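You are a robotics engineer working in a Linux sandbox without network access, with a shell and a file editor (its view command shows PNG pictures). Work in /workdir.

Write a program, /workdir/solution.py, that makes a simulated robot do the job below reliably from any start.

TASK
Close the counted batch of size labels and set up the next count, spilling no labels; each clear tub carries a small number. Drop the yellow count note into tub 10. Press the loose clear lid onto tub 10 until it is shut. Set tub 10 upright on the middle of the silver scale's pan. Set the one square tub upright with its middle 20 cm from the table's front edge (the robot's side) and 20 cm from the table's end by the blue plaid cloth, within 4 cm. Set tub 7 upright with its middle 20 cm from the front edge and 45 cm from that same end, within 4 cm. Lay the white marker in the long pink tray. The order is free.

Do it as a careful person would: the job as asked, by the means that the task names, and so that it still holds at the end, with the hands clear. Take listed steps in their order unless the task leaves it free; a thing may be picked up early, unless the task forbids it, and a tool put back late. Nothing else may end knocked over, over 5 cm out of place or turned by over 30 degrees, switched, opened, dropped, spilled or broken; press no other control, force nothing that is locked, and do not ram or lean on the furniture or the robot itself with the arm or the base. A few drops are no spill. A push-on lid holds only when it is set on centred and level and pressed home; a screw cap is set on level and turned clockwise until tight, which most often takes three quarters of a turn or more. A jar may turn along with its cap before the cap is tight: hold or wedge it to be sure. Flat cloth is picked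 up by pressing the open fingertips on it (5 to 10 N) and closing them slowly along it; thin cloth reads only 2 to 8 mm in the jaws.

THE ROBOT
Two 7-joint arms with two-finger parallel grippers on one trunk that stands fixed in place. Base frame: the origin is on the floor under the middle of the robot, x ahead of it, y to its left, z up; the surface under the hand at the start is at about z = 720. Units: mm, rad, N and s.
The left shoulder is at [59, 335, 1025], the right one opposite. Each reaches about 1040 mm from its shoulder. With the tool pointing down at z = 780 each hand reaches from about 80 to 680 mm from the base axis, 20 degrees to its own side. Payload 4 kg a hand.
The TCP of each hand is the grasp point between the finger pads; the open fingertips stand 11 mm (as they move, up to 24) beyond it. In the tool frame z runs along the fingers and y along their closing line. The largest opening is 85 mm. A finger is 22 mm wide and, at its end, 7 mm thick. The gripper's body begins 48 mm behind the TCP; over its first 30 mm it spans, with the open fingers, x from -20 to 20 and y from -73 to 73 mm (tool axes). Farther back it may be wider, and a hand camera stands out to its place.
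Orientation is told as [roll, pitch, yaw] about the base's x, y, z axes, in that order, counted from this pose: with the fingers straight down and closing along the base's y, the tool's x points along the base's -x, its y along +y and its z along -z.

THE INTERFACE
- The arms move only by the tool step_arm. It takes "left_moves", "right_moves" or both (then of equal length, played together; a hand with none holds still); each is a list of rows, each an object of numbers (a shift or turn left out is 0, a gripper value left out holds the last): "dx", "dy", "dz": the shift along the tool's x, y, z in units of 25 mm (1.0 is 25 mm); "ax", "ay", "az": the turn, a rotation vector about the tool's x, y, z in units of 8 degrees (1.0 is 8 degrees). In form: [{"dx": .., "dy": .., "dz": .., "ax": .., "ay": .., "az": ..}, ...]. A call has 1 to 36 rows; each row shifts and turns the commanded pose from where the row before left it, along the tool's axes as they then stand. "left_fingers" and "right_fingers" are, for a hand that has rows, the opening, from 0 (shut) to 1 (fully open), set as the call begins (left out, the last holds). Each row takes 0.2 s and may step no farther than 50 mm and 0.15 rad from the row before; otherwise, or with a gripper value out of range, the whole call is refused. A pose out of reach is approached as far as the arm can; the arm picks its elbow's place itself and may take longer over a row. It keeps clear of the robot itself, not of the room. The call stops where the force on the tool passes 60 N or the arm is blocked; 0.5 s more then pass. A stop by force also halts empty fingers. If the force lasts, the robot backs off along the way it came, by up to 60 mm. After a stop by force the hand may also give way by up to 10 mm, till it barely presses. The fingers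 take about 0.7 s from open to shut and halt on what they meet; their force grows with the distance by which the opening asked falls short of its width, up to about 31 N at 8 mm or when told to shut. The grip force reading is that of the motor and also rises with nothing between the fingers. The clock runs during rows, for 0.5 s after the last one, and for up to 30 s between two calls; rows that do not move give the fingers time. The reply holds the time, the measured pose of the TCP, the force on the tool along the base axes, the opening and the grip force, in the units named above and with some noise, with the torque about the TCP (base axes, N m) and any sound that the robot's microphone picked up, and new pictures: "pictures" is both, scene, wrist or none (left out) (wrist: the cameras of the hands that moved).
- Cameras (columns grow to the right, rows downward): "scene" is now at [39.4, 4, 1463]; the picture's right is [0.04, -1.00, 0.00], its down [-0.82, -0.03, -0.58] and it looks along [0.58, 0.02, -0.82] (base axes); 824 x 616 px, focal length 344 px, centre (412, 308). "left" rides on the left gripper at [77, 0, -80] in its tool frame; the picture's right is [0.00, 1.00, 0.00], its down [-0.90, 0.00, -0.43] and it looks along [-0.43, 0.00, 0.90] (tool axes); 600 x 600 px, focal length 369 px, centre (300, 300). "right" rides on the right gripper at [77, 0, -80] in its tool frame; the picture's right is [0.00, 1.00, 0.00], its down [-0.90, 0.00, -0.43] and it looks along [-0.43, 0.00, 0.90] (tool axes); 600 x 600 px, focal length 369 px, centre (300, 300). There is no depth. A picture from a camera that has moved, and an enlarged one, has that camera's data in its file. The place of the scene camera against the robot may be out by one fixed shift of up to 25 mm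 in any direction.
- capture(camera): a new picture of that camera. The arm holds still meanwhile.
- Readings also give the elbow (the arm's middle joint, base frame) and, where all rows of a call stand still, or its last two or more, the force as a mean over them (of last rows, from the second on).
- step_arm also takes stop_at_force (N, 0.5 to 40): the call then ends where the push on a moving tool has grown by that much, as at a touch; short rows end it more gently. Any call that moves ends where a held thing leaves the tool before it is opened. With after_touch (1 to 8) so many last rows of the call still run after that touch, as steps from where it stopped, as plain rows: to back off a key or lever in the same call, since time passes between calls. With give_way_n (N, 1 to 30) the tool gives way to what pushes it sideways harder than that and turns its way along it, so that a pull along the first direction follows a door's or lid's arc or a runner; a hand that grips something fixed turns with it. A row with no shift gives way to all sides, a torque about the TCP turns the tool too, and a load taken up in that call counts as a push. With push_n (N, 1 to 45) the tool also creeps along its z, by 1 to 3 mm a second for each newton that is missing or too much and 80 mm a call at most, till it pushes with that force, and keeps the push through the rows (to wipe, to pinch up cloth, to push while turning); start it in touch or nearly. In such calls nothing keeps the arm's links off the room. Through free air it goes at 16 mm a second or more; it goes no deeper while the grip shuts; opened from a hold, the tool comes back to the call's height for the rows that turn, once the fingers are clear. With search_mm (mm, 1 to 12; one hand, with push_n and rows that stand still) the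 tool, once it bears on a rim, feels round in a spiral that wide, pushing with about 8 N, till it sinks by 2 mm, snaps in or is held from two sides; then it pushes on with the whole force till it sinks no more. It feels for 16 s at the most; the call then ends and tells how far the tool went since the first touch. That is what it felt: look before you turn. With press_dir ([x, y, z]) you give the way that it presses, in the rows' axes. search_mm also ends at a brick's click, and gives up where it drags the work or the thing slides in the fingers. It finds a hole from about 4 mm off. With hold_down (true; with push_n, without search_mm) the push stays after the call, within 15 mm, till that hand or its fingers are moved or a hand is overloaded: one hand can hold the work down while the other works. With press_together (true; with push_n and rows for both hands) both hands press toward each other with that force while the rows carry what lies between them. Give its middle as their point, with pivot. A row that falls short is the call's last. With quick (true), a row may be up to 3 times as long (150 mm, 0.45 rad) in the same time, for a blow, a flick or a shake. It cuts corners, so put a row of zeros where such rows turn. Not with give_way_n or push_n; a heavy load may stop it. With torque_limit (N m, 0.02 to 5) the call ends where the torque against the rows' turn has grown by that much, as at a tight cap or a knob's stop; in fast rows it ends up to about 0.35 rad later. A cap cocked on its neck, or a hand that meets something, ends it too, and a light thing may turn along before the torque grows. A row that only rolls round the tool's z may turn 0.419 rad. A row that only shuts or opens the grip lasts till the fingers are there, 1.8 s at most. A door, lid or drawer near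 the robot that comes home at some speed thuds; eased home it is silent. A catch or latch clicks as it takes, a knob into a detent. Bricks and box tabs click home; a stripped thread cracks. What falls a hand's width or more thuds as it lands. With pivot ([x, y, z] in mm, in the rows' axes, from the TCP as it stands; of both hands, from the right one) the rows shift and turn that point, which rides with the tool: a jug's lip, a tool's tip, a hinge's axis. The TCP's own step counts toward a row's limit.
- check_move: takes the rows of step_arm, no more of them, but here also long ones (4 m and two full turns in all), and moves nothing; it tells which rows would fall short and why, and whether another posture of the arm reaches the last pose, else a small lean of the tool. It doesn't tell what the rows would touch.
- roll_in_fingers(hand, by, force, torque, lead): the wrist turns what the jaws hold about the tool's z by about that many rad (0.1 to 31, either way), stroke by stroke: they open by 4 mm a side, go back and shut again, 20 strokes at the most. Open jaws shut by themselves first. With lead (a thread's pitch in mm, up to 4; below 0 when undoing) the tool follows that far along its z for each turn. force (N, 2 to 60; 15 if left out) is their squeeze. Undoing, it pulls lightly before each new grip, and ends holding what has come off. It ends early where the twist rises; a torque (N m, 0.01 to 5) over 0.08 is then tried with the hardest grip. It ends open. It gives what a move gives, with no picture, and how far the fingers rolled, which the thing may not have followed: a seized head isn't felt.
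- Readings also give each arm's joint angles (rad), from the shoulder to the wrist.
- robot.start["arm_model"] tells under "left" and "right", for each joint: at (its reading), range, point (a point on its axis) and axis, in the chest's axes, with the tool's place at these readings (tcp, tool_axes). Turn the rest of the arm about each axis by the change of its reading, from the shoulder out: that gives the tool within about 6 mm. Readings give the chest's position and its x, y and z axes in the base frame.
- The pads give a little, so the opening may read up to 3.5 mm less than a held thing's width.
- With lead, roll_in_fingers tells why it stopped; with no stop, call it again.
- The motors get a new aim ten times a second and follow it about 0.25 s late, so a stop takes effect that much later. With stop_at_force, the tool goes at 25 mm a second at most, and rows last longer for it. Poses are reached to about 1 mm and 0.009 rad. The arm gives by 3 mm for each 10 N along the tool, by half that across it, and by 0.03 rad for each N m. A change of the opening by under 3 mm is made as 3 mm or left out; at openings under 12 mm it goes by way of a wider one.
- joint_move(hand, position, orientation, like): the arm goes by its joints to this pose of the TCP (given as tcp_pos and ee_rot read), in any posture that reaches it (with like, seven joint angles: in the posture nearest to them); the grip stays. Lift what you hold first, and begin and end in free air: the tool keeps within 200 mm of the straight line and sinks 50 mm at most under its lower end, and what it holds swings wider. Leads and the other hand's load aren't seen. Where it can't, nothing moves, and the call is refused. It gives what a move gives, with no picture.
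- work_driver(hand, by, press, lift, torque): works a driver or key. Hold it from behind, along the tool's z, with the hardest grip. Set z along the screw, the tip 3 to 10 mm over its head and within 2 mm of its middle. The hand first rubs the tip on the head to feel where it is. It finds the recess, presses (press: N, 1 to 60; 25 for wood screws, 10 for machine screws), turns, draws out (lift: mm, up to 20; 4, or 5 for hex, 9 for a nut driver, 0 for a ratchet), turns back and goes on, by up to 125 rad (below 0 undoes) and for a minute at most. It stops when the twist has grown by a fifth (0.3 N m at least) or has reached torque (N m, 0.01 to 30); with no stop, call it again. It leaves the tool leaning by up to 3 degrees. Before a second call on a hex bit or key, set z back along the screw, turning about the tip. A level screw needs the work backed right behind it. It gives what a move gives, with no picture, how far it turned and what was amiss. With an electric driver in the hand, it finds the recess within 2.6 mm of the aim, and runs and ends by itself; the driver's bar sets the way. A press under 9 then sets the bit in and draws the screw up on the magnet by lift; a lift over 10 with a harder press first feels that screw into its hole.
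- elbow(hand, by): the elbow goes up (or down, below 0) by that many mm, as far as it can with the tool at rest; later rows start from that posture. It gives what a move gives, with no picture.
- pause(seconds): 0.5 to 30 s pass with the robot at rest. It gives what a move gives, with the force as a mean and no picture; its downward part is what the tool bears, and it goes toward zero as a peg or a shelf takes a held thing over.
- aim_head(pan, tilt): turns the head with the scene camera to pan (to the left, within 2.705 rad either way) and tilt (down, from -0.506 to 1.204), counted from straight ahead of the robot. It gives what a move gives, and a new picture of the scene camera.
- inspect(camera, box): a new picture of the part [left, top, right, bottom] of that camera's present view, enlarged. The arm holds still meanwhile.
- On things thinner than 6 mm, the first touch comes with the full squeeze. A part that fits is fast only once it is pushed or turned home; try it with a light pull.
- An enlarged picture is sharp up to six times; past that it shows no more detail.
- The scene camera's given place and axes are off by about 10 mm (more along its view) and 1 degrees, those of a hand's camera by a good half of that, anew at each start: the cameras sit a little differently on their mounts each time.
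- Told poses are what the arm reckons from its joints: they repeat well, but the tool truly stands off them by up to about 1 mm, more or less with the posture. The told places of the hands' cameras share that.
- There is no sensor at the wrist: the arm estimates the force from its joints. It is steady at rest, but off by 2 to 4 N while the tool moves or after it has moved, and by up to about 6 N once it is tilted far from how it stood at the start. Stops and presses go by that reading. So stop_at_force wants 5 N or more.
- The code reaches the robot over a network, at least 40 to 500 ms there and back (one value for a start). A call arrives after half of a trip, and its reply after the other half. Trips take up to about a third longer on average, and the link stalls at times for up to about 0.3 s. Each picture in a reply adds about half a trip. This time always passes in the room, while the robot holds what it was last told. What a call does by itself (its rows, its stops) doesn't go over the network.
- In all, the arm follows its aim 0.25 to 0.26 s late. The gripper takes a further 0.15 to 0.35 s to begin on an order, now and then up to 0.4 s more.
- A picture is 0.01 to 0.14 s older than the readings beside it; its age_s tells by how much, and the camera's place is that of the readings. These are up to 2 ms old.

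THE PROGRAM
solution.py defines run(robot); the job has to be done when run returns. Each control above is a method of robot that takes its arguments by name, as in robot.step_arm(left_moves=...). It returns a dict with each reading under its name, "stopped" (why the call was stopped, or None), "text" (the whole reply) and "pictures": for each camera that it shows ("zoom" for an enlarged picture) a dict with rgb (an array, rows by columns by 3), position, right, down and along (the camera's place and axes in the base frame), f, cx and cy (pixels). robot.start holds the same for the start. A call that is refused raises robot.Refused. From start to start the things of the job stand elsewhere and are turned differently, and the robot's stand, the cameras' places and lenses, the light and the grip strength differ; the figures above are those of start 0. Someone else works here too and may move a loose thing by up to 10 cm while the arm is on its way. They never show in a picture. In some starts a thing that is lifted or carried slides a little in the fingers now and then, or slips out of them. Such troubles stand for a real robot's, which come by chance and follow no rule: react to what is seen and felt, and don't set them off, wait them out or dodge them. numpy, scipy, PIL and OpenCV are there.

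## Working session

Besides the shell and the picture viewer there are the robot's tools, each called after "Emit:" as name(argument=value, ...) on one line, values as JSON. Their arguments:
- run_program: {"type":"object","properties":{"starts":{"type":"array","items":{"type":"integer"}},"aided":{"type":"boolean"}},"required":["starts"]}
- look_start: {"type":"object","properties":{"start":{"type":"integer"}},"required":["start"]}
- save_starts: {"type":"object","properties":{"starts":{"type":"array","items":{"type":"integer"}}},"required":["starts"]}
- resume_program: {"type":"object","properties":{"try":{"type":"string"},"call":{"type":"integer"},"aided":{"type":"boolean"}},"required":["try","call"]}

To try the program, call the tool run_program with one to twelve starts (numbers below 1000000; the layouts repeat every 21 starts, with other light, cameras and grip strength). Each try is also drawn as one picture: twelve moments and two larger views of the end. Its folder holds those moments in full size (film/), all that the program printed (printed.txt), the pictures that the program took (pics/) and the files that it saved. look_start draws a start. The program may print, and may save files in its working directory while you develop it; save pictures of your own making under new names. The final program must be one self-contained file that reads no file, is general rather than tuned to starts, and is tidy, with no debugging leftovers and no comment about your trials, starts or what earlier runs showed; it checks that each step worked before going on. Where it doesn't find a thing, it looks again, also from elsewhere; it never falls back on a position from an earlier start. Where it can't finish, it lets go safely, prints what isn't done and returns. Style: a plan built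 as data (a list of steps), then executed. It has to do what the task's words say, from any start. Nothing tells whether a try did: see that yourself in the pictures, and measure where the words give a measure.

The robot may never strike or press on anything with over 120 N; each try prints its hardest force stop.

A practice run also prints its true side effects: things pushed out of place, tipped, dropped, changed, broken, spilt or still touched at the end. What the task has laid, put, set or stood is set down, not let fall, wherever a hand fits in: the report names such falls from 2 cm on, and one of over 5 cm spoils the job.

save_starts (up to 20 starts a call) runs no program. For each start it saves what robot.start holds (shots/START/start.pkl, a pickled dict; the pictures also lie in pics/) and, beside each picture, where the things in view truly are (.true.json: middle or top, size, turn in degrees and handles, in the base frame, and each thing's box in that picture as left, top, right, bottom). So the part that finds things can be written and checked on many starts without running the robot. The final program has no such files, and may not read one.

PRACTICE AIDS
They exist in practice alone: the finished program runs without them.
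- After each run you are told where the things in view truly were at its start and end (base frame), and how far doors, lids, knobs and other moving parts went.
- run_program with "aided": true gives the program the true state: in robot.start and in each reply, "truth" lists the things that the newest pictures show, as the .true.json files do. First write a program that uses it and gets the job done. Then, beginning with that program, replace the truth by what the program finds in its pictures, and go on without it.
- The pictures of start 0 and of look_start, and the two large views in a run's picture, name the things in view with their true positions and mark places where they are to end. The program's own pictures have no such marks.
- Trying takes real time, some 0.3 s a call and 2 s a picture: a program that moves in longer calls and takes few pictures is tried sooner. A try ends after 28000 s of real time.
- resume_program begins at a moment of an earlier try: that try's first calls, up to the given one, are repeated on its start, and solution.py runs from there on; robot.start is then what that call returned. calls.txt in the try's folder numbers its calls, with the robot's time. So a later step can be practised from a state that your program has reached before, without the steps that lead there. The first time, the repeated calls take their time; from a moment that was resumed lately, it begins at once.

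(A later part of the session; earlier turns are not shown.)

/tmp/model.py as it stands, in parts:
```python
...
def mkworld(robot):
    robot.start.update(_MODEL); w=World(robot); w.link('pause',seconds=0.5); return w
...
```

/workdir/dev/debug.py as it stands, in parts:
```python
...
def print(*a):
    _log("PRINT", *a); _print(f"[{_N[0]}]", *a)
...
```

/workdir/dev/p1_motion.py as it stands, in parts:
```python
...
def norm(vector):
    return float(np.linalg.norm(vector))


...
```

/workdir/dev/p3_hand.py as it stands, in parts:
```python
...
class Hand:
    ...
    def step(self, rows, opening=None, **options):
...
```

```bash
cd /workdir; cat dev/p2*.py
```

```text
# ---------------------------------------------------------------- pictures

def pale(r, g, b):
    return np.log(np.minimum(np.minimum(r, g), b) + 15)


def pale_without_glare(r, g, b):
    return np.where(np.minimum(np.minimum(r, g), b) > 235, np.nan, pale(r, g, b))


def bright(r, g, b):
    return np.log((r + g + b) / 3 + 10)


def yellow(r, g, b):
    return 2.0 * (np.minimum(r, g) - b) / (np.maximum(r, g) + 15)


def pink(r, g, b):
    return np.clip(5 * np.minimum(b - g, r - b) / (r + 25), 0, 0.7)


def green(r, g, b):
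    return (g - r) / (g + r + 20)


def grey(r, g, b):
    return (np.minimum(np.minimum(r, g), b) + 3) / (np.maximum(np.maximum(r, g), b) + 3)


def wooden(r, g, b):
    return (r - b) / (r + 25)


def gripper_parts(opening):
    """Corner points, in the tool frame, of convex parts that enclose the fingers."""
    half = opening / 2
    tip = math.sqrt(57.5 ** 2 - (half - 5.5) ** 2) - 33
    finger = [(11, half, tip), (11, half + 8, tip), (11, half, tip - 38), (11, half + 17, tip - 38)]
    links = [(18, half, tip - 38), (18, half + 28, tip - 38), (20, 0, -55), (20, 70, -55)]
    return [np.array([(sx * x, sy * y, z) for x, y, z in part for sx in (-1, 1)])
            for part in (finger, links) for sy in (-1, 1)]


class View:
    """A picture with its camera's place, corrected by the mount, and the fingers left out."""

    def __init__(self, picture, mount=None, tool=None, opening=OPEN):
        self.rgb = picture["rgb"].astype(np.float32)
        self.focal = picture["f"]
        self.centre = np.array([picture["cx"], picture["cy"]]) - 0.5
        axes = np.array([picture["right"], picture["down"], picture["along"]], float).T
        self.camera = Pose(np.array(picture["position"], float), axes)
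        if mount is not None:
            self.camera = self.camera @ mount
        self.hidden = np.zeros(self.rgb.shape[:2], np.uint8)
        for part in gripper_parts(opening) if tool is not None else ():
            hull = cv2.convexHull(self.pixels(tool.apply(part)).astype(np.int32))
            cv2.fillConvexPoly(self.hidden, hull, 1)
        self.hidden = cv2.dilate(self.hidden, np.ones((9, 9), np.uint8))
        self.cues = {}

    def pixels(self, points):
        local = self.camera.inverse().apply(points)
        return self.centre + self.focal * local[..., :2] / np.maximum(local[..., 2:], 1.0)

    def rays(self, pixels):
        """Unit directions in the camera's frame."""
        rays = np.c_[(pixels - self.centre) / self.focal, np.ones(len(pixels))]
        return rays / np.linalg.norm(rays, axis=1, keepdims=True)

    def sample(self, cue, points):
        """The cue at a table of points; NaN where they are not in sight."""
        if cue not in self.cues:
            self.cues[cue] = np.where(self.hidden, np.nan, cue(*cv2.split(self.rgb)))
        pixels = np.clip(self.pixels(points), -9, 9999).astype(np.float32)
        return cv2.remap(self.cues[cue].astype(np.float32), pixels, None, cv2.INTER_LINEAR,
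                         borderValue=float("nan"))

    def grain(self, points):
        """Millimetres to a pixel at these points."""
        return np.linalg.norm(points - self.camera.p, axis=-1) / self.focal


def grid(xs, ys, z=0.0):
    return np.stack(np.broadcast_arrays(xs[:, None], ys[None, :], z), axis=-1)


def patch(views, cue, pose, xs, ys):
    """The median of a cue over a patch of a thing; NaN if it is not in sight."""
    points = pose.apply(grid(np.linspace(*xs, 9), np.linspace(*ys, 7)))
    values = np.concatenate([view.sample(cue, points).ravel() for view in views])
    values = values[np.isfinite(values)]
    return float(np.median(values)) if len(values) > 10 else math.nan


def landmarks(view, middle):
    """Rays to small marks in the table's wood, and their descriptions as seen from above."""
    span = np.arange(-330, 330, 0.8)
    points = grid(middle[0] + span, middle[1] + span, TABLE_Z)
    plan = view.sample(bright, points)
    wood = cv2.blur(np.nan_to_num(view.sample(wooden, points)), (5, 5)) > 0.4
    wood = cv2.erode(wood.astype(np.uint8), np.ones((15, 15), np.uint8))
    plan = np.nan_to_num(plan, nan=4.5)
    plan = np.clip(128 + 300 * (plan - cv2.GaussianBlur(plan, (0, 0), 10)), 0, 255)
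    sift = cv2.SIFT_create(3000, 3, 0.01, 12, 1.6, True)
    marks, descriptions = sift.detectAndCompute(plan.astype(np.uint8), wood)
    places = points[0, 0] + 0.8 * np.array([(mark.pt[1], mark.pt[0], 0) for mark in marks])
    return view.rays(view.pixels(places)), descriptions


def crossing(camera_a, rays_a, camera_b, rays_b):
    """For pairs of rays: how far they pass each other, how high, and the sine of their angle."""
    a, b = rays_a @ camera_a.R.T, rays_b @ camera_b.R.T
    across, base = np.cross(a, b), camera_b.p - camera_a.p
    sine = np.linalg.norm(across, axis=1) + 1e-9
    along = np.sum(np.cross(base, b) * across, axis=1) / sine ** 2
    return across @ base / sine, camera_a.p[2] + along * a[:, 2] - TABLE_Z, sine


def find_mount(views, middle):
    """How a hand camera sits against its told place, from marks that several views share."""
    pairs = []
    for (a, (rays_a, marks_a)), (b, (rays_b, marks_b)) in combinations(
            [(view.camera, landmarks(view, middle)) for view in views], 2):
        matches = np.array([(best.queryIdx, best.trainIdx) for best, second
                            in cv2.BFMatcher().knnMatch(marks_a, marks_b, k=2)
                            if best.distance < 0.8 * second.distance], int).reshape(-1, 2)
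        rays_a, rays_b = rays_a[matches[:, 0]], rays_b[matches[:, 1]]
        miss, height, sine = crossing(a, rays_a, b, rays_b)
        likely = (abs(miss) < 35) & (abs(height - 20) * sine < 45) & (sine > 0.08)
        pairs.append((a, rays_a[likely], b, rays_b[likely]))

    def mount(x):
        return Pose(x[:3], cv2.Rodrigues(np.radians(x[3:]))[0])

    def errors(x):
        met = [crossing(a @ mount(x), rays_a, b @ mount(x), rays_b)
               for a, rays_a, b, rays_b in pairs]
        return np.concatenate([miss for miss, _, _ in met] + [h * s for _, h, s in met])

    x, limit = np.zeros(6), np.array([30, 30, 35, 3, 3, 3.0])
    for scale in (6, 2, 0.7):
        x = least_squares(errors, x, loss="cauchy", f_scale=scale, bounds=(-limit, limit),
                          x_scale=limit).x
    if np.sum(np.all(abs(errors(x).reshape(2, -1)) < 1.2, axis=0)) < 40:
        raise Trouble("the hand camera's pictures do not agree with each other")
    return mount(x)


# ---------------------------------------------------------------- finding outlines

@dataclass(frozen=True)
class Shape:
    """A thing as its outline from above: a rounded rectangle, long along its own x."""
    name: str
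    length: float
    width: float
    corner: float
    height: float           # of the outline over what the thing stands on
    cue: object             # what is higher inside the outline than outside
    band: float = 0.0       # the width of the rim, if only that shows
    number: str = ""
    sure: float = 0.68      # the share of the outline that has to show
    blur: float = 0.7       # how far off the outline its edge may show, besides a pixel
    beyond: tuple = (0.0, 2.0)      # how far the body stands past the outline's ends, and over it

    def outline(self):
        """Points along the outline and their outward normals."""
        points, normals = [], []
        for side in range(4):
            out, along = heading(90 * side), heading(90 * side + 90)
            size = np.array([self.length, self.width])[[side % 2, 1 - side % 2]]
            deep, wide = size / 2 - self.corner
            count = max(2, min(20, round(wide / 2.5)))
            for part in (np.arange(count) + 0.5) / count * 2 - 1:
                points.append((deep + self.corner) * out + part * wide * along)
                normals.append(out)
            for angle in (22.5, 45, 67.5) if self.corner > 10 else ():
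                normals.append(heading(90 * side + angle))
                points.append(deep * out + wide * along + self.corner * normals[-1])
        return np.array(points), np.array(normals)

    def distance(self, pose, points):
        """How far points lie outside the thing's body."""
        local = pose.inverse().apply(points)
        core = np.array([self.length / 2 + self.beyond[0], self.width / 2]) - self.corner
        beside = np.linalg.norm(np.maximum(abs(local[..., :2]) - core, 0), axis=-1) - self.corner
        return np.maximum(beside, local[..., 2] - self.beyond[1])

    def underside(self):
        body = replace(self, length=self.length + 2 * self.beyond[0])
        return body.outline()[0] - self.height * Z


def contrast(shape, sample):
    """How strongly the outline shows, from 0 to 1; sample(mm) gives the cue that far outside it."""
    inside = sample(-(shape.band / 2 or 3.5))
    step = inside - sample(3.0)
    if shape.band:
        step = np.minimum(step, inside - sample(-shape.band - 2.0) + 0.1)
    return np.tanh(np.maximum(step, -0.05) / 0.4)


def search(shape, views, middle, reach, yaws=(-90, 90), count=4):
    """The likeliest level places of the outline within reach (x, y) of the middle."""
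    cell, bins = 2.0, 24
    points, normals = shape.outline()
    radius = np.linalg.norm(points, axis=1).max()
    border = int(radius / cell) + 2
    inner = (np.broadcast_to(reach, 2) / cell).astype(int)
    places = grid(*(middle[k] + cell * np.arange(-inner[k] - border, inner[k] + border + 1)
                    for k in range(2)), middle[2])
    shows = np.zeros((bins,) + places.shape[:2], np.float32)
    weights = np.zeros_like(shows)
    for view in views:
        plan = view.sample(shape.cue, places)
        weight = (view.grain(places) ** -3).astype(np.float32)
        for k in range(bins):
            out = heading(k * 360 / bins) / cell
            value = contrast(shape, lambda mm: cv2.warpAffine(
                plan, np.array([[1, 0, -mm * out[1]], [0, 1, -mm * out[0]]]), plan.shape[::-1]))
            shows[k] += weight * np.nan_to_num(value)
            weights[k] += weight * np.isfinite(value)
    shows = np.where(weights > 0, shows / (weights + 1e-9), np.float32(0.15))
    best = np.full(2 * inner + 1, -1.0, np.float32)
    best_yaw = np.zeros_like(best)
    for yaw in np.arange(*yaws, min(8.0, math.degrees(4.0 / radius))):
        total = np.zeros_like(best)
        corners = np.rint(points @ turn(Z, yaw).T / cell).astype(int) + border
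        for (i, j, _), normal in zip(corners, normals):
            k = round((bearing(normal) + yaw) * bins / 360) % bins
            total += shows[k, i:i + best.shape[0], j:j + best.shape[1]]
        best_yaw[total > best] = yaw
        best = np.maximum(best, total)
    found = []
    for _ in range(count):
        i, j = np.unravel_index(best.argmax(), best.shape)
        if best[i, j] > 0:
            found.append(level(places[i + border, j + border], best_yaw[i, j]))
        best[max(i - 12, 0):i + 13, max(j - 12, 0):j + 13] = 0
    return found


FLAT, LOOSE = [0, 1, 5], [0, 1, 2, 3, 4, 5]     # the shifts and turns that a fit may change


def edge_offsets(shape, view, pose, slack):
    """For each point of the outline: how far outside it the edge shows, and how clearly."""
    points, normals = shape.outline()
    span = max(1, round(view.grain(pose.p) / 0.2))
    offsets = 0.2 * np.arange(-round(slack / 0.2) - 2 * span, round(slack / 0.2) + 2 * span + 1)
    across = points[:, None] + offsets[:, None] * normals[:, None]
    profile = np.mean([view.sample(shape.cue, pose.apply(across + mm * np.cross(Z, normals)[:, None]))
                       for mm in (-1.5, 0, 1.5)], axis=0)
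    profile = cv2.blur(np.nan_to_num(profile), (span | 1, 1)) + 0 * profile.sum(axis=1, keepdims=True)
    steps = (profile[:, :-2 * span] - profile[:, 2 * span:])[:, span:-span]
    offsets = offsets[2 * span:-2 * span]
    picks = np.nan_to_num(steps * (1 - 0.3 * (offsets / slack) ** 2)).argmax(axis=1)
    return offsets[picks], steps[np.arange(len(picks)), picks]


def fit(shape, views, pose, free=FLAT, slacks=(4.0, 2.5, 1.6, 1.6)):
    """The pose drawn onto the edges in the pictures."""
    points, normals = shape.outline()
    for slack in slacks:
        rows, offsets, weights = [], [], []
        for view in views:
            offset, step = edge_offsets(shape, view, pose, slack)
            ray = points - pose.inverse().apply(view.camera.p)
            sense = normals - np.outer(np.sum(normals * ray, axis=1) / ray[:, 2], Z)
            rows.append(np.c_[sense, np.cross(points, sense) / 100][:, free])
            offsets.append(offset)
            weights.append(np.clip(np.nan_to_num(step) / 0.25, 0, 1) / view.grain(pose.p) ** 2)
        rows, offsets, weights = (np.concatenate(part) for part in (rows, offsets, weights))
        change, trust = np.zeros(6), weights
        for _ in range(8):
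            normal = (rows.T * trust) @ rows + 0.05 * np.eye(len(free))
            change[free] = np.linalg.solve(normal, (rows.T * trust) @ offsets)
            trust = weights / (1 + ((rows @ change[free] - offsets) / (0.3 * slack)) ** 2) ** 2
        pose = pose @ Pose(change[:3], cv2.Rodrigues(change[3:] / 100)[0])
    return pose


def support(shape, views, pose):
    """The share of the outline in sight that has its edge in place, and the share in sight."""
    hits, weights = [], []
    for view in views:
        offset, step = edge_offsets(shape, view, pose, shape.blur + 2.3)
        grain = view.grain(pose.p)
        hits.append((abs(offset) < shape.blur + grain) & (np.nan_to_num(step) > 0.07))
        weights.append(np.isfinite(step) / grain ** 3)
    hits, weights = np.array(hits), np.array(weights)
    seen = weights.sum(axis=0) > 0
    if not seen.any():
        return 0.0, 0.0
    shares = (hits * weights).sum(axis=0)[seen] / weights.sum(axis=0)[seen]
    return float(shares.mean()), float(seen.mean())


NOTE = Shape("the note", 46, 45.5, 0, 1, yellow, sure=0.55, blur=1.2)
LID = Shape("the lid", 161.5, 109.7, 22, 4, pale, band=10)
TUB_10 = Shape("tub 10", 158, 106.3, 20.5, 56.5, pale, band=4.5, number="10")
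TUB_7 = Shape("tub 7", 158, 105, 20.5, 41, pale, band=4.5, number="7")
SQUARE_TUB = Shape("the square tub", 159, 159, 20.5, 69.2, pale, band=4.5)
SHUT_TUB = replace(LID, name="tub 10 with its lid", height=58, cue=pale_without_glare, sure=0.5)
SCALE = Shape("the scale", 220, 170, 20.5, 18, grey, sure=0.6, blur=2.0)
TRAY = Shape("the tray", 420, 43, 7, 7.5, pink, beyond=(0, 3.5))
MARKER = Shape("the marker", 107, 14.4, 0, 7, pale, beyond=(30, 7))
LID_ON_TUB = 59.0           # the height of the loose lid's outline over the table
MARKER_IN_TRAY = 11.0
NOTE_YELLOW = 0.9
HALF_TURN = level((0, 0, 0), 180)


class TableCorner(Shape):
    """The front edge and one end of the table; x runs back along the end, width along the front."""

    def outline(self):
        front = [(0, part * self.width, 0) for part in np.linspace(0.04, 1, 40)]
        end = [(part * self.length, 0, 0) for part in np.linspace(0.04, 1, 40)]
        return np.array(front + end), np.array([-X] * 40 + [-np.sign(self.width) * Y] * 40)


def cloth_side(views):
    """+1 if the blue cloth lies to the robot's left, -1 if to its right."""
    votes = 0
    for view in views:
        r, g, b = cv2.split(cv2.blur(view.rgb, (9, 9)))
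        rows, columns = np.nonzero((b > 1.3 * r + 3) & (b > g) & (view.hidden == 0))
        rays = view.rays(np.c_[columns, rows]) @ view.camera.R.T
        votes += np.sign(view.camera.p[1] + 400 * rays[:, 1]).sum()
    return 1 if votes >= 0 else -1


def has_wide_rim(views, pose):
    """Whether an even band runs inside the outline, as on the lid and not on an open tub."""
    points, normals = LID.outline()
    across = pose.apply(points[:, None] - np.linspace(2, 9.5, 11)[:, None] * normals[:, None])
    spread = np.concatenate([np.ptp(view.sample(pale, across), axis=1) for view in views])
    return np.sum(spread < 0.28) > np.sum(spread >= 0.28)


def vetted(shape, views, pose):
    """The pose with its x toward the thing's telling end; None if the thing's marks are not there."""
    ends = [pose, pose @ HALF_TURN]
    if shape is SCALE:
        display = [patch(views, green, end, (72, 100), (-25, 25)) for end in ends]
        return ends[int(display[1] > display[0])] if np.isfinite(display).all() else None
    if shape is MARKER:
        barrel = patch(views, pale, pose, (-25, 25), (-3, 3))
        caps = np.nan_to_num([barrel - patch(views, bright, end, (57, 70), (-3, 3)) for end in ends])
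        return ends[caps.argmax()] if caps.max() > 0.9 else None
    if shape is NOTE:
        return pose if patch(views, yellow, pose, (-15, 15), (-15, 15)) > NOTE_YELLOW else None
    if shape in (LID, SHUT_TUB):
        return pose if has_wide_rim(views, pose) else None
    return pose


def sticker(shape, end):
    """The sticker's frame on the tub's end wall: x to the right and y down, seen from outside."""
    wall = turn(Y, 12) @ np.array([Y, -Z, -X]).T
    return end @ Pose(np.array([shape.length / 2 - 8, 0, -20]), wall)


def read_number(view, frame):
    """The number from 1 to 10 that shows on a sticker, or None."""
    cell = 0.4
    points = grid(np.arange(-18, 18, cell), np.arange(-16, 16, cell)).transpose(1, 0, 2)
    picture = view.sample(bright, frame.apply(points))
    picture = cv2.GaussianBlur(np.exp(np.nan_to_num(picture)), (0, 0), 0.7)
    scores = {}
    for number in map(str, range(1, 11)):
        ink = np.zeros((120, 200), np.uint8)
        cv2.putText(ink, number, (20, 100), cv2.FONT_HERSHEY_SIMPLEX, 3.5, 255, 15)
        left, top, width, height = cv2.boundingRect(ink)
        ink = ink[top:top + height, left:left + width]
        scores[number] = -1.0
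        for tall, narrow in product((7, 8, 9, 10, 11), (0.6, 0.75, 0.9)):
            size = round(tall * narrow * width / height / cell), round(tall / cell)
            paper = 255 - np.pad(cv2.resize(ink, size, interpolation=cv2.INTER_AREA), 4)
            paper = cv2.GaussianBlur(paper.astype(np.float32), (0, 0), 1.0)
            match = cv2.matchTemplate(picture, paper, cv2.TM_CCOEFF_NORMED)
            scores[number] = max(scores[number], float(match.max()))
    best = max(scores, key=scores.get)
    return best if scores[best] > 0.65 else None
```

```bash
cd /workdir; cat dev/p1*.py dev/debug.py dev/lib.py dev/xp.sh dev/x1.py
```

```text
import math
from dataclasses import dataclass, replace
from functools import cache
from itertools import combinations, product

import cv2
import numpy as np
from scipy.optimize import least_squares
from scipy.spatial.transform import Rotation

X, Y, Z = np.eye(3)
TABLE_Z = 720.0
TRAVEL_Z = 900.0            # the TCP crosses the table at this height or above
TIP = 24.3                  # nearly shut fingertips stand this far beyond the TCP
OPEN = 85.0
FINGERS_DOWN = np.diag([-1.0, 1.0, -1.0])


class Trouble(Exception):
    """A step did not go as meant; the text says what was seen or felt."""


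class Blocked(Trouble):
    """A trouble that trying again at once would not mend."""


# ---------------------------------------------------------------- geometry

def turn(axis, degrees):
    return cv2.Rodrigues(np.asarray(axis, float) * math.radians(degrees))[0]


def rotvec(matrix):
    return Rotation.from_matrix(matrix).as_rotvec()


def heading(degrees):
    return turn(Z, degrees) @ X


def bearing(vector):
    return math.degrees(math.atan2(vector[1], vector[0]))


def wrap(degrees, period=360.0):
    return (degrees + period / 2) % period - period / 2


def norm(vector):
    return float(np.linalg.norm(vector))


def at_height(point, z):
    return np.array([point[0], point[1], z], float)


def down(yaw):
    """Tool axes with the fingers straight down and the camera looking along yaw."""
    return turn(Z, yaw) @ FINGERS_DOWN


@dataclass
class Pose:
    p: np.ndarray
    R: np.ndarray

    def __matmul__(self, other):
        return Pose(self.p + self.R @ other.p, self.R @ other.R)

    def inverse(self):
        return Pose(-self.R.T @ self.p, self.R.T)

    def apply(self, points):
        return np.asarray(points, float) @ self.R.T + self.p

    def shifted(self, by):
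        return Pose(self.p + by, self.R)

    def backed(self, mm):
        return self.shifted(-mm * self.R[:, 2])

    def toward(self, other, part):
        swing = Rotation.from_rotvec(part * rotvec(self.R.T @ other.R)).as_matrix()
        return Pose(self.p + part * (other.p - self.p), self.R @ swing)

    def gap(self, other):
        """Distance in mm and angle in degrees to another pose."""
        return norm(other.p - self.p), math.degrees(norm(rotvec(self.R.T @ other.R)))

    @property
    def yaw(self):
        return bearing(self.R[:, 0])

    @property
    def facing(self):
        """For a tool: the way that its camera looks."""
        return bearing(-self.R[:, 0])

    @property
    def tilt(self):
        return math.degrees(math.acos(min(1.0, abs(self.R[2, 2]))))


def level(point, yaw):
    return Pose(np.asarray(point, float), turn(Z, yaw))


def tips_at(point, axes):
    """The tool pose that has its fingertips at this point."""
    return Pose(np.asarray(point, float) - TIP * axes[:, 2], axes)


# ---------------------------------------------------------------- the arms

class Kinematics:
    """The arm as robot.start describes it, to choose postures and grips within reach."""

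    EASY = np.array([0.0, 0.8, -0.7, 1.6, 0.6, 1.0, 0.0])

    def __init__(self, start, side):
        model = start["arm_model"][side]
        chest = Pose(np.array(start["chest position"]), np.array(start["chest axes"]).T)
        self.zero = np.array(model["at"])
        self.low, self.high = np.array(model["range"]).T
        self.points = chest.apply(model["point"])
        self.axes = np.array(model["axis"]) @ chest.R.T
        self.axes /= np.linalg.norm(self.axes, axis=1, keepdims=True)
        self.tool = chest @ Pose(np.array(model["tcp"]), np.array(model["tool_axes"]).T)

    def forward(self, joints):
        frame, points, axes = Pose(np.zeros(3), np.eye(3)), [], []
        for point, axis, angle in zip(self.points, self.axes, joints - self.zero):
            points.append(frame.apply(point))
            axes.append(frame.R @ axis)
            spin = cv2.Rodrigues(axis * angle)[0]
            frame = frame @ Pose(point - spin @ point, spin)
        return frame @ self.tool, np.array(points), np.array(axes)

    def solve(self, goal, joints, rounds, ease=0.0):
        """Joint angles for the pose, or None; ease draws the elbow toward an easy posture."""
        joints = np.array(joints, float)
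        for k in range(rounds):
            tool, points, axes = self.forward(joints)
            error = np.r_[(goal.p - tool.p) / 300, rotvec(goal.R @ tool.R.T)]
            easing = ease if k < rounds - 5 else 0.0
            if norm(error) < 3e-3 and not easing:
                return joints
            jacobian = np.vstack([np.cross(axes, tool.p - points).T / 300, axes.T])
            inverse = jacobian.T @ np.linalg.inv(jacobian @ jacobian.T + 3e-4 * np.eye(6))
            pull = easing * (self.EASY - joints) * [0, 0.5, 1, 0, 0.2, 0, 0]
            step = inverse @ error + (np.eye(7) - inverse @ jacobian) @ pull
            joints += step * min(1.0, 0.4 / max(abs(step).max(), 1e-9))
        return None

    def posture(self, goal):
        """The elbow-up posture for a pose, or None."""
        seed = self.EASY.copy()
        tool, _, axes = self.forward(seed)
        seed[6] = math.radians(wrap(goal.yaw - tool.yaw)) * np.sign(axes[6, 2])
        joints = self.solve(goal, seed, 24, ease=0.7)
        if joints is not None:
            joints[6] = wrap(joints[6], 2 * math.pi)
        return joints

    def margin(self, route):
        """The least room (rad) that any joint keeps along the route; -1 if out of reach."""
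        joints = self.posture(route[0])
        least = 1.0
        for a, b in zip(route, route[1:] or route):
            mm, degrees = a.gap(b)
            count = math.ceil(max(mm / 60, degrees / 20, 1))
            for k in range(count + 1):
                if joints is not None:
                    joints = self.solve(a.toward(b, k / count), joints, 10)
                if joints is None:
                    return -1.0
                room = np.minimum(joints - self.low, self.high - joints)
                least = min(least, room.min(), joints[3] - 0.35)
        return least


class Link:
    """The robot's controls, with the newest readings and all sounds kept."""

    def __init__(self, robot):
        self.robot = robot
        self.readings = dict(robot.start)
        self.heard = ""

    def __call__(self, control, **arguments):
        reply = getattr(self.robot, control)(**arguments)
        self.readings.update(reply)
        self.heard += "".join(line for line in reply["text"].splitlines() if "heard" in line)
        return reply


# ==== development only: log of calls and findings
import pickle, traceback, time as _time
np.set_printoptions(precision=1, suppress=True, linewidth=200)
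_TN = {'the note':'count note','the lid':'tub lid','tub 10':'number 10 tub','tub 10 with its lid':'tub lid','tub 7':'number 7 tub','the square tub':'square number 8 tub','the scale':'kitchen scale','the tray':'long pink tray','the marker':'marker pen'}
_L = []; _V = []; _T = {}; _N = [0]; _W = []; _OUT = []
def _log(*a):
    _L.append(f"[{_N[0]}] " + " ".join(str(x) for x in a))
_print = print
def print(*a):
    _log("PRINT", *a); _print(f"[{_N[0]}]", *a)
_call = Link.__call__
def _logged(self, control, **k):
    o = _call(self, control, **k); _N[0] += 1
    if o.get('truth') is not None:
        _T.clear(); _T.update({t['name']: t for t in o['truth']})
    side = k.get('hand') or k.get('camera') or ('left' if 'left_moves' in k else 'right')
    if control in ('step_arm', 'joint_move'):
        extra = [l[:160] for l in o['text'].split('\n') if not l.startswith(('left_','right_','chest','head','time_s','pictures','left joints','right joints'))]
        opt = {a: (round(b, 2) if isinstance(b, float) else b) for a, b in k.items() if a in ('stop_at_force','push_n', side+'_fingers')}
        _log(f"t{o['time_s']:.0f}", control[:5], side[0], len(k.get(side+'_moves', ())), opt or '', np.array(o[side+'_tcp_pos']), np.degrees(o[side+'_ee_rot']).round(), 'w', o[side+'_grip_width'], 'F', o[side+'_force'], extra or '')
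    return o
Link.__call__ = _logged
_vinit = View.__init__
def _view(self, picture, mount=None, tool=None, opening=OPEN):
    _vinit(self, picture, mount, tool, opening); self.n = _N[0]
    if mount is not None and not any(v['picture'] is picture for v in _V):
        _V.append(dict(n=_N[0], picture=picture, mount=(mount.p, mount.R), tool=tool and (tool.p, tool.R), opening=opening, truth=dict(_T), fits=[]))
    self.rec = next((v for v in _V if v['picture'] is picture), None)
View.__init__ = _view
def _err(shape, pose):
    t = _T.get(_TN.get(shape.name))
    if not t: return ''
    return f"ERR {pose.p[:2] - t['centre'][:2]} {wrap(pose.yaw - 90 - (t.get('yaw') or 0), 90):.1f} truez {t['centre'][2]} tilt {t.get('tilt')}"
_support = support
def support(shape, views, pose):
    r = _support(shape, views, pose)
    if len(views) == 1 and views[0].rec:
        _log('   fit', shape.name, pose.p, f"yaw {pose.yaw:.1f} tilt {pose.tilt:.1f} s {r[0]:.2f} v {r[1]:.2f}", _err(shape, pose) if r[0] > .5 else '')
        views[0].rec['fits'].append((shape.name, pose.p, pose.R, r))
    return r
_ls = least_squares
def least_squares(f, x, **k):
    r = _ls(f, x, **k)
    if k['f_scale'] < 1: _log('inliers', int(np.sum(np.all(abs(f(r.x).reshape(2, -1)) < 1.2, axis=0))), len(f(r.x)) // 2)
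    return r
_read = read_number
def read_number(view, frame):
    r = _read(view, frame); _log('   number', r); view.rec['fits'].append(('sticker', frame.p, frame.R, r)); return r
_stock = World.take_stock
def _stocked(self):
    _W.append(self); r = _stock(self)
    for h in self.hands: _log('mount', h.side, h.mount.p, np.degrees(rotvec(h.mount.R)))
    _log('table', self.table.p, round(self.table.yaw, 2), self.side)
    for s, p in self.where.items(): _log('survey', s.name, p.p, round(p.yaw, 1))
    return r
World.take_stock = _stocked
_perform = perform
def perform(world, step):
    _log('=====', step.words); return _perform(world, step)
TRIES=3; ROUNDS=2
_run = run
def run(robot):
    try:
        _run(robot)
    except Exception:
        print(traceback.format_exc())
    finally:
        open('log.txt', 'w').write("\n".join(_L) + "\n")
        pickle.dump(_V, open('views.pkl', 'wb'))
        _print('calls', _N[0], 'cpu', round(_time.process_time()))
import pickle,time,sys,glob,os
from PIL import Image
for _f in sorted(glob.glob('/workdir/dev/p[0-9]_*.py')): exec(compile(open(_f).read(),_f,'exec'))
np.set_printoptions(precision=2,suppress=True,linewidth=200)
def draw(view,shape,pose,im=None,col=(0,255,0)):
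    im=view.rgb.astype('u1').copy() if im is None else im
    for p in view.pixels(pose.apply(shape.outline()[0])): cv2.circle(im,(int(p[0]*16),int(p[1]*16)),16,col,-1,cv2.LINE_AA,4)
    return im
def save(ims,cols=3,name='a',size=None):
    if size: ims=[cv2.resize(m,(size,int(size*m.shape[0]/m.shape[1])),interpolation=cv2.INTER_AREA) for m in ims]
    h=max(m.shape[0] for m in ims);w=max(m.shape[1] for m in ims);cols=min(cols,len(ims))
    W=np.zeros((h*((len(ims)+cols-1)//cols),w*cols,3),'u1')
    for i,m in enumerate(ims): W[i//cols*h:i//cols*h+m.shape[0],i%cols*w:i%cols*w+m.shape[1]]=m if m.ndim==3 else m[...,None]
    Image.fromarray(W).save(f'/workdir/my/{name}.png')
TN={'the note':'count note','the lid':'tub lid','tub 10':'number 10 tub','tub 7':'number 7 tub','the square tub':'square number 8 tub','the scale':'kitchen scale','the tray':'long pink tray','the marker':'marker pen'}
def load(run):
    out={}
    for v in pickle.load(open(f'/workdir/runs/{run}/views.pkl','rb')):
        w=View(v['picture'],Pose(*v['mount']),v['tool'] and Pose(*v['tool']),v['opening']); w.rec=v; w.rgb=w.rgb; out.setdefault(v['n'],[]).append(w)
    return out
def recs(run): return pickle.load(open(f'/workdir/runs/{run}/views.pkl','rb'))
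def mk(v): return View(v['picture'],Pose(*v['mount']),v['tool'] and Pose(*v['tool']),v['opening'])
def ortho(view,pose,hx,hy,k=3):
    P=pose.apply(grid(np.arange(hx,-hx,-1/k),np.arange(hy,-hy,-1/k))); px=view.pixels(P).astype('f4')
    return cv2.remap(view.rgb,px,None,cv2.INTER_CUBIC).clip(0,255).astype('u1')
def oline(im,shape,hx,hy,k=3):
    im=im.copy()
    for p in shape.outline()[0]: cv2.circle(im,(int((hy-p[1])*k*16),int((hx-p[0])*k*16)),14,(0,255,0),-1,cv2.LINE_AA,4)
    return im
#!/bin/sh
# xp.sh exp.py start: parts + arm model literal + experiment (for resume)
cd /workdir; python3 - $2 > /tmp/model.py <<'PY'
import pickle,sys
s=pickle.load(open(f'shots/{sys.argv[1]}/start.pkl','rb'))
import numpy as np
def L(x): return {k:L(v) for k,v in x.items()} if isinstance(x,dict) else np.asarray(x).tolist()
print("_MODEL =",L({k:s[k] for k in ('arm_model','chest position','chest axes')}))
print('''
np.set_printoptions(precision=1, suppress=True, linewidth=200)
def mkworld(robot):
    robot.start.update(_MODEL); w=World(robot); w.link('pause',seconds=0.5); return w
def show(w,side,tag,names=('number 10 tub','count note')):
    o=w.link('capture',camera=side); print(tag,[(t['name'][:9],t['centre'],t.get('yaw')) for t in o['truth'] if t['name'] in names])
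''')
PY
cat dev/p[0-9]_*.py /tmp/model.py $1 > solution.py
def run(robot):
    w=mkworld(robot); h=w.hands[0]; tub=level((486.5,69.5,776.5),9.4)
    up=down(189.4)
    goal=tips_at(tub.p+np.array([3,2,0]),up)
    h.move(goal,stride=15); show(w,'left','down')
    h.grip(28); show(w,'left','open')
    h.move(goal.backed(60),stride=15)
    for k in range(3):
        w.link('pause',seconds=3 if k<2 else 15); show(w,'left',k)
    t=[t for t in w.link.readings['truth'] if t['name']=='number 10 tub'][0]
    tub=level((*t['centre'][:2],776.5),t['yaw']-90)
    g=min((tub@g.hold for g in wall_grips(TUB_10,tub) if abs(g.hold.p[1])>40 and g.hold.tilt<12),key=lambda p:p.gap(h.pose)[1])
    h.move(g.backed(40)); h.move(g,stride=10); print(h.grip(0))
    h.move(g.shifted(30*Z),stride=8); show(w,'left','up')
    h.move(g.shifted(30*Z+150*Y),stride=20); h.move(g.shifted(10*Z+150*Y),stride=10); h.lower(g.shifted(150*Y),10); release(h,28); h.move(h.pose.backed(60))
    for k in range(3):
        show(w,'left',k); w.link('pause',seconds=10)
```

```bash
cd /workdir; cat runs/021_start4/printed.txt | head -40; ls runs/021_start4; dev/lg.sh 021_start4 38 100
```

```text
[177] drop the note into tub 10: tub 10 is not to be seen
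[237] set tub 7 in its place: the place for tub 7 is taken
[282] drop the note into tub 10: tub 10 is not to be seen
[295] set tub 7 in its place: the place for tub 7 is taken
[297] Not done: drop the note into tub 10.
[297] Not done: press the lid onto tub 10.
[297] Not done: set tub 10 on the scale.
[297] Not done: set tub 7 in its place.
calls 297 cpu 35
calls.txt
film
film.png
log.txt
pics
printed.txt
solution.py
views.pkl
[38] number None
[39] joint l 0 [420.4 382.4 1022.6] [0 15 100] w 85.1 
[41] joint l 0 [560.9 204.3 900.8] [0 15 40] w 85.1 
[42] l 1 [561 205.2 892.1] [0 15 40] w 85.1 
[44] l 2 [562.6 206.2 900.1] [0 15 40] w 85.1 
[45] joint l 0 [470.1 92.9 1003.2] [0 15 100] w 85.1 
[47] joint l 0 [686 90 982.8] [0 15 -180] w 85.1 
[49] joint l 0 [669.5 357.8 1002.2] [0 15 160] w 85.1 
[51] joint l 0 [400 519.4 1039.4] [0 0 90] w 85.1 
[52] r 4 [420.7 -382.7 1022.7] [0 15 -100] w 85.1 
[54] joint r 0 [561.4 -204.1 899.7] [0 15 -40] w 85.1 
[55] r 1 [560.6 -205.1 893.6] [0 15 -40] w 85.1 
[57] r 2 [562 -205.6 899.9] [0 15 -40] w 85.1 
[58] joint r 0 [469.8 -93.6 1002.8] [0 15 -100] w 85.1 
[60] joint r 0 [686 -89.6 982.9] [0 15 -180] w 85.1 
[62] joint r 0 [669.3 -358.3 1003.1] [0 15 -160] w 85.1 
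[64] joint r 0 [400.3 -520.2 1040] [0 0 -90] w 85.1 
[65] joint l 0 [829.4 210.1 899.8] [-10 23 116] w 85.1 
[66] fit tub 10 [1000.4 257.6 779.9] yaw -0.0 tilt 4.7 s 0.95 v 0.74 ERR [436.4 252.6] -1.0 truez 749.0 
[67] l 4 [910.4 297.2 880.6] [-17 33 131] w 85.1 
[68] fit tub 10 [1007.8 146 781] yaw -1.5 tilt 6.3 s 0.95 v 0.85 ERR [443.8 141] -2.5 truez 749.0 
[69] l 4 [918.1 191.9 883.4] [-15 35 132] w 85.1 
[70] fit tub 10 [1009.2 143.3 776.5] yaw -0.0 s 1.00 v 1.00 ERR [445.2 138.3] -1.0 truez 749.0 
[71] l 2 [909.4 195.2 898.8] [-15 35 132] w 85.1 
[72] joint l 0 [846.4 159.9 932.5] [-13 -25 20] w 85.1 
[74] number None
[75] joint l 0 [462.3 622.7 909.3] [0 15 40] w 85.1 
[76] fit tub 10 [483.4 702.7 776.5] yaw -90.2 s 0.52 v 0.78 ERR [-80.6 697.7] -1.2 truez 749.0 
[77] joint l 0 [536.7 702.6 909] [0 15 -0] w 85.1 
[78] fit tub 10 [601.2 821.4 776.4] yaw -89.1 tilt 4.2 s 0.67 v 0.59 ERR [37.2 816.4] -0.1 truez 749.0 
[79] joint l 0 [611.9 768.5 908.9] [0 15 -80] w 85.1 
[80] fit tub 10 [650.4 887.3 776.5] yaw -0.4 s 0.55 v 1.00 ERR [86.4 882.3] -1.4 truez 749.0 
[81] joint l 0 [430.5 596.1 956.4] [-3 -5 -81] w 85.1 
[82] fit tub 10 [404.9 651.1 776.5] yaw -0.3 s 0.58 v 1.00 ERR [-159.1 646.1] -1.3 truez 749.0 
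[83] l 2 [414.1 661.4 957.8] [-3 -5 -81] w 85.1 
[84] fit tub 10 [476.9 585.5 780] yaw 0.1 tilt 1.7 s 0.74 v 0.97 ERR [-87.1 580.5] -0.9 truez 749.0 
[85] l 4 [401.2 777.1 957.1] [-3 -5 -80] w 85.1 
[86] fit tub 10 [361.4 845.8 767.3] yaw -92.4 tilt 9.4 s 0.67 v 0.74 ERR [-202.6 840.8] -3.4 truez 749.0 
[87] joint l 0 [555.2 -48.5 909] [0 15 -100] w 85.1 
[88] fit tub 10 [563.7 5 776.5] yaw 1.5 s 1.00 v 1.00 ERR [-0.3 0] 0.5 truez 749.0 
[89] joint l 0 [401.3 -17.3 933.3] [14 -25 -19] w 85.1 
[91] number 10
[92] joint l 0 [595.1 209.9 899.4] [0 15 0] w 85.1 
[93] l 2 [594 209.6 853.8] [0 15 0] w 85.1 
[94] fit the note [538.9 209.4 721] yaw 19.5 s 1.00 v 1.00 ERR [-1.1 -0.6] 19.5 truez 721.0 
[95] l 3 [606.3 208.9 900.7] [0 15 0] w 85.1 
[96] joint l 0 [541.6 201.2 898.9] [0 0 -160] w 85.1 
[97] l 1 f0.0 [541.7 201.2 899.1] [0 0 -160] w 0.0 
[98] l 2 [540.9 202.6 854.9] [0 0 -160] w 0.0 
[99] fit the note [538.7 209.2 721] yaw 19.4 s 0.75 v 1.00 ERR [-1.3 -0.8] 19.4 truez 721.0 
[100] l 3 [542.1 201.5 758.6] [0 0 -160] w 0.0 
```

```bash
cd /workdir; dev/lg.sh 021_start4 20 38;  dev/lg.sh 021_start4 100 145; sed -n 112,132p runs/021_start4/calls.txt | cut -c1-200
```

```text
[21] r 2 [562.1 -206.2 900.5] [0 15 -40] w 85.1 
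[22] joint r 0 [470.5 -92.8 1003.1] [0 15 -100] w 85.1 
[24] joint r 0 [686.2 -89.5 983.1] [0 15 -180] w 85.1 
[26] joint r 0 [669.3 -358.5 1003.4] [0 15 -160] w 85.1 
[27] inliers 132 290
[27] mount left [-6.8 -6.7 -4.8] [0.4 0.4 0.5]
[27] mount right [0.2 1.9 -1.2] [0 -0.2 -0.3]
[27] table [330.7 449.3 720] -0.11 1
[27] survey the note [540.9 209.5 721] 19.5
[27] survey the lid [500.8 -170.6 724] -0.1
[27] survey tub 10 [881.9 157.3 776.5] -89.8
[27] survey tub 7 [828.6 -135 761] -11.0
[27] survey the square tub [748.4 156.1 789.2] -0.1
[27] survey the scale [470.8 -350.7 738] 179.8
[27] survey the tray [626.1 -285.7 727.5] -90.1
[27] survey the marker [727.1 -52.2 727] 52.7
[27] ===== drop the note into tub 10
[28] joint r 0 [399.6 -519.8 1039.9] [0 0 -90] w 85.1 
[29] joint l 0 [829.7 209.6 899.6] [-10 23 116] w 85.1 
[30] fit tub 10 [1000.4 257.5 779.7] yaw -0.1 tilt 4.9 s 0.95 v 0.74 ERR [436.4 252.5] -1.1 truez 749.0 
[31] l 4 [910.2 297.6 879.6] [-17 33 131] w 85.1 
[32] fit tub 10 [1008.4 146.6 778.5] yaw -0.5 tilt 2.5 s 0.94 v 0.90 ERR [444.4 141.6] -1.5 truez 749.0 
[33] l 4 [920 192.3 879.6] [-15 35 132] w 85.1 
[34] fit tub 10 [1008.8 143.2 776.5] yaw -0.0 s 1.00 v 1.00 ERR [444.8 138.2] -1.0 truez 749.0 
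[35] l 2 [908.2 197.2 899.4] [-15 35 132] w 85.1 
[36] joint l 0 [846.3 159.3 933.5] [-13 -25 19] w 85.1 
[38] number None
[100] l 3 [542.1 201.5 758.6] [0 0 -160] w 0.0 
[101] l 1 s8 [540.9 202.2 750.9] [0 0 -161] w 0.0 F [-1.6, 0.7, 4.3] 
[102] l 6 s5 [542 201.6 744.7] [0 0 -160] w 0.0 F [-1.8, 0.0, 5.7] TOUCH6
[103] l 18 {'push_n': 4} [430.2 435.2 745.1] [0 0 -180] w 0.0 F [-0.2, -0.1, 2.0] 
[104] l 4 [430 435.1 775.2] [0 0 -180] w 0.0 
[105] l 4 [429.5 434.5 900.5] [0 0 -180] w 0.0 
[106] joint l 0 [380.2 461.3 899.1] [0 15 160] w 0.0 
[107] l 1 f1.0 [380.2 461.3 899.1] [0 15 160] w 85.1 
[108] l 2 [380.3 461.3 854.1] [0 15 160] w 85.1 
[109] fit the note [431 423.5 721] yaw -15.2 s 1.00 v 1.00 ERR [1 -0.5] -15.2 truez 721.0 
[110] l 1 f0.0 [380.3 461.4 854.3] [0 15 160] w 0.0 
[111] l 3 [428.5 416.3 854.3] [0 0 165] w 0.0 
[112] fit the note [430.9 423.1 721] yaw -15.2 s 0.78 v 1.00 ERR [0.9 -0.9] -15.2 truez 721.0 
[113] l 3 [428.9 413.9 758.8] [0 0 165] w 0.0 
[114] l 1 s8 [429.5 416.2 751.4] [0 0 165] w 0.0 F [-1.6, -1.3, 2.8] 
[115] l 6 s5 [428.5 415.3 744.9] [0 0 165] w 0.0 F [-0.9, -0.9, 4.1] TOUCH5
[116] l 5 {'push_n': 4} [431.3 435.2 744.9] [0 0 -180] w 0.0 F [-1.0, -1.3, 1.7] 
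[117] l 4 [431.6 434.7 774.7] [0 0 -180] w 0.0 
[118] l 4 [431.1 435.4 900.3] [0 0 -180] w 0.0 
[119] joint l 0 [379.9 461.5 900.1] [0 15 160] w 0.0 
[120] l 1 f1.0 [379.9 461.3 900.1] [0 15 160] w 85.1 
[121] l 2 [380.9 462.3 853.6] [0 15 160] w 85.1 
[122] fit the note [430.3 440.4 721] yaw -1.4 s 1.00 v 1.00 ERR [0.3 -0.6] -1.4 truez 721.0 
[123] l 3 [369.5 466 900.3] [0 15 160] w 85.1 
[124] joint l 0 [430.6 509.9 899.9] [62 0 180] w 85.1 
[125] l 1 f0.35 [430.6 509.9 899.9] [62 0 180] w 29.6 
[126] l 1 [430.1 509.1 882.3] [62 0 180] w 29.6 
[127] l 4 [430.2 509.9 751.5] [62 0 180] w 29.6 
[128] l 5 s8 [430.5 473.9 734.8] [62 0 180] w 29.6 F [1.4, -0.8, 2.1] 
[129] l 1 f0.0 [430.3 474.6 734.7] [62 0 180] w 1.1 
[130] l 1 [430.3 474.6 734.7] [62 0 180] w 1.1 
[131] l 2 [430.4 473.8 748.2] [62 0 180] w 1.1 
[132] l 6 [430.2 374.2 793.4] [62 0 180] w 1.1 
[133] l 10 [430.9 310.4 850.4] [0 0 -180] w 1.1 
[134] l 14 [562.8 4.9 875.6] [0 0 -178] w 1.1 
[135] fit tub 10 [564.2 4.6 776.5] yaw 1.5 s 1.00 v 0.82 ERR [0.2 -0.4] 0.5 truez 749.0 
[136] l 1 [563.6 4.7 877] [0 0 -178] w 1.1 
[137] l 6 s8 [563.5 5.6 800.1] [0 0 -179] w 1.1 F [-0.5, -0.3, 2.9] 
[138] l 1 f0.33 [563.6 5.6 800.2] [0 0 -179] w 28.1 
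[139] l 1 [563.7 5.6 800.4] [0 0 -179] w 28.1 
[140] l 4 [563.4 5.3 830.9] [0 0 -179] w 28.1 
[141] l 3 [564.1 5.4 899.6] [0 0 -179] w 28.1 ['heard: thud']
[142] joint l 0 [510.6 5.1 909.8] [0 15 -180] w 28.1 
[143] l 1 f1.0 [510.5 5 909.7] [0 15 -180] w 85.1 
[144] fit tub 10 [650.4 -120.7 776.5] yaw -89.9 s 0.75 v 0.46 ERR [344.4 34.3] -15.9 truez 34.0 tilt 178
[145] joint l 0 [400.1 521 1040.6] [0 0 90] w 85.1 
112 262.3 s capture
113 263.7 s step_arm
114 264.7 s step_arm
115 266.3 s step_arm
116 267.9 s step_arm
117 269.4 s step_arm
118 270.8 s step_arm
119 273.6 s joint_move
120 275.2 s step_arm
121 277.0 s step_arm
122 277.1 s capture
123 278.6 s step_arm
124 282.5 s joint_move
125 284.1 s step_arm
126 285.0 s step_arm
127 286.6 s step_arm
128 288.8 s step_arm
129 290.4 s step_arm
130 291.3 s step_arm
131 292.3 s step_arm
132 294.1 s step_arm
```

View /workdir/runs/021_start4/film.png

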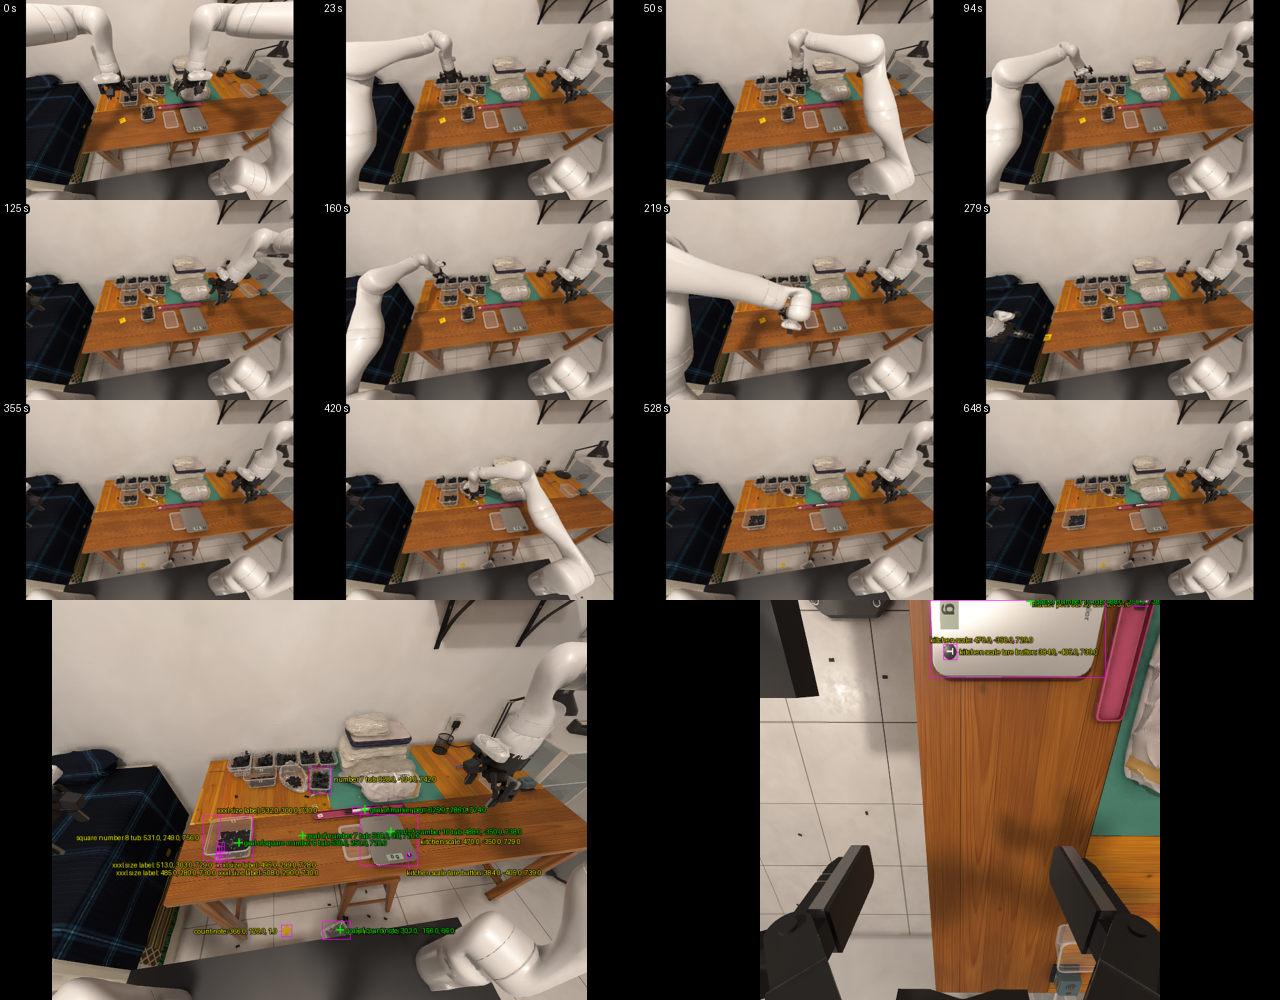

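```bash
cd /workdir; cat > dev/x1.py <<'E'
def dump(w,side,tag):
    o=w.link('capture',camera=side)
    T=o['truth']; tub=[t for t in T if t['name']=='number 10 tub']
    c=np.array(tub[0]['centre']) if tub else np.zeros(3)
    print(tag,round(o['time_s'],2),'tub',c,tub and (tub[0].get('yaw'),tub[0].get('tilt')))
    for t in T:
        if t['name']=='count note': print('   note',{k:v for k,v in t.items() if k not in('box','name','size')})
    print('   lab',[(tuple((np.array(t['centre'])-[c[0],c[1],0]).astype(int).tolist()),t.get('tilt')) for t in T if 'label' in t['name'] and norm(np.array(t['centre'])[:2]-c[:2])<100])
    return T
def run(robot):
    w=mkworld(robot); h=w.hands[0]
    T=dump(w,'left','held')
    for t in T:
        if t['name'] in('number 10 tub','count note') or 'label' in t['name']: print(t)
    h.step([{}],28)
    for k in range(8): dump(w,'left',k)
E
dev/xp.sh dev/x1.py 4
```

```text
(no output)
```

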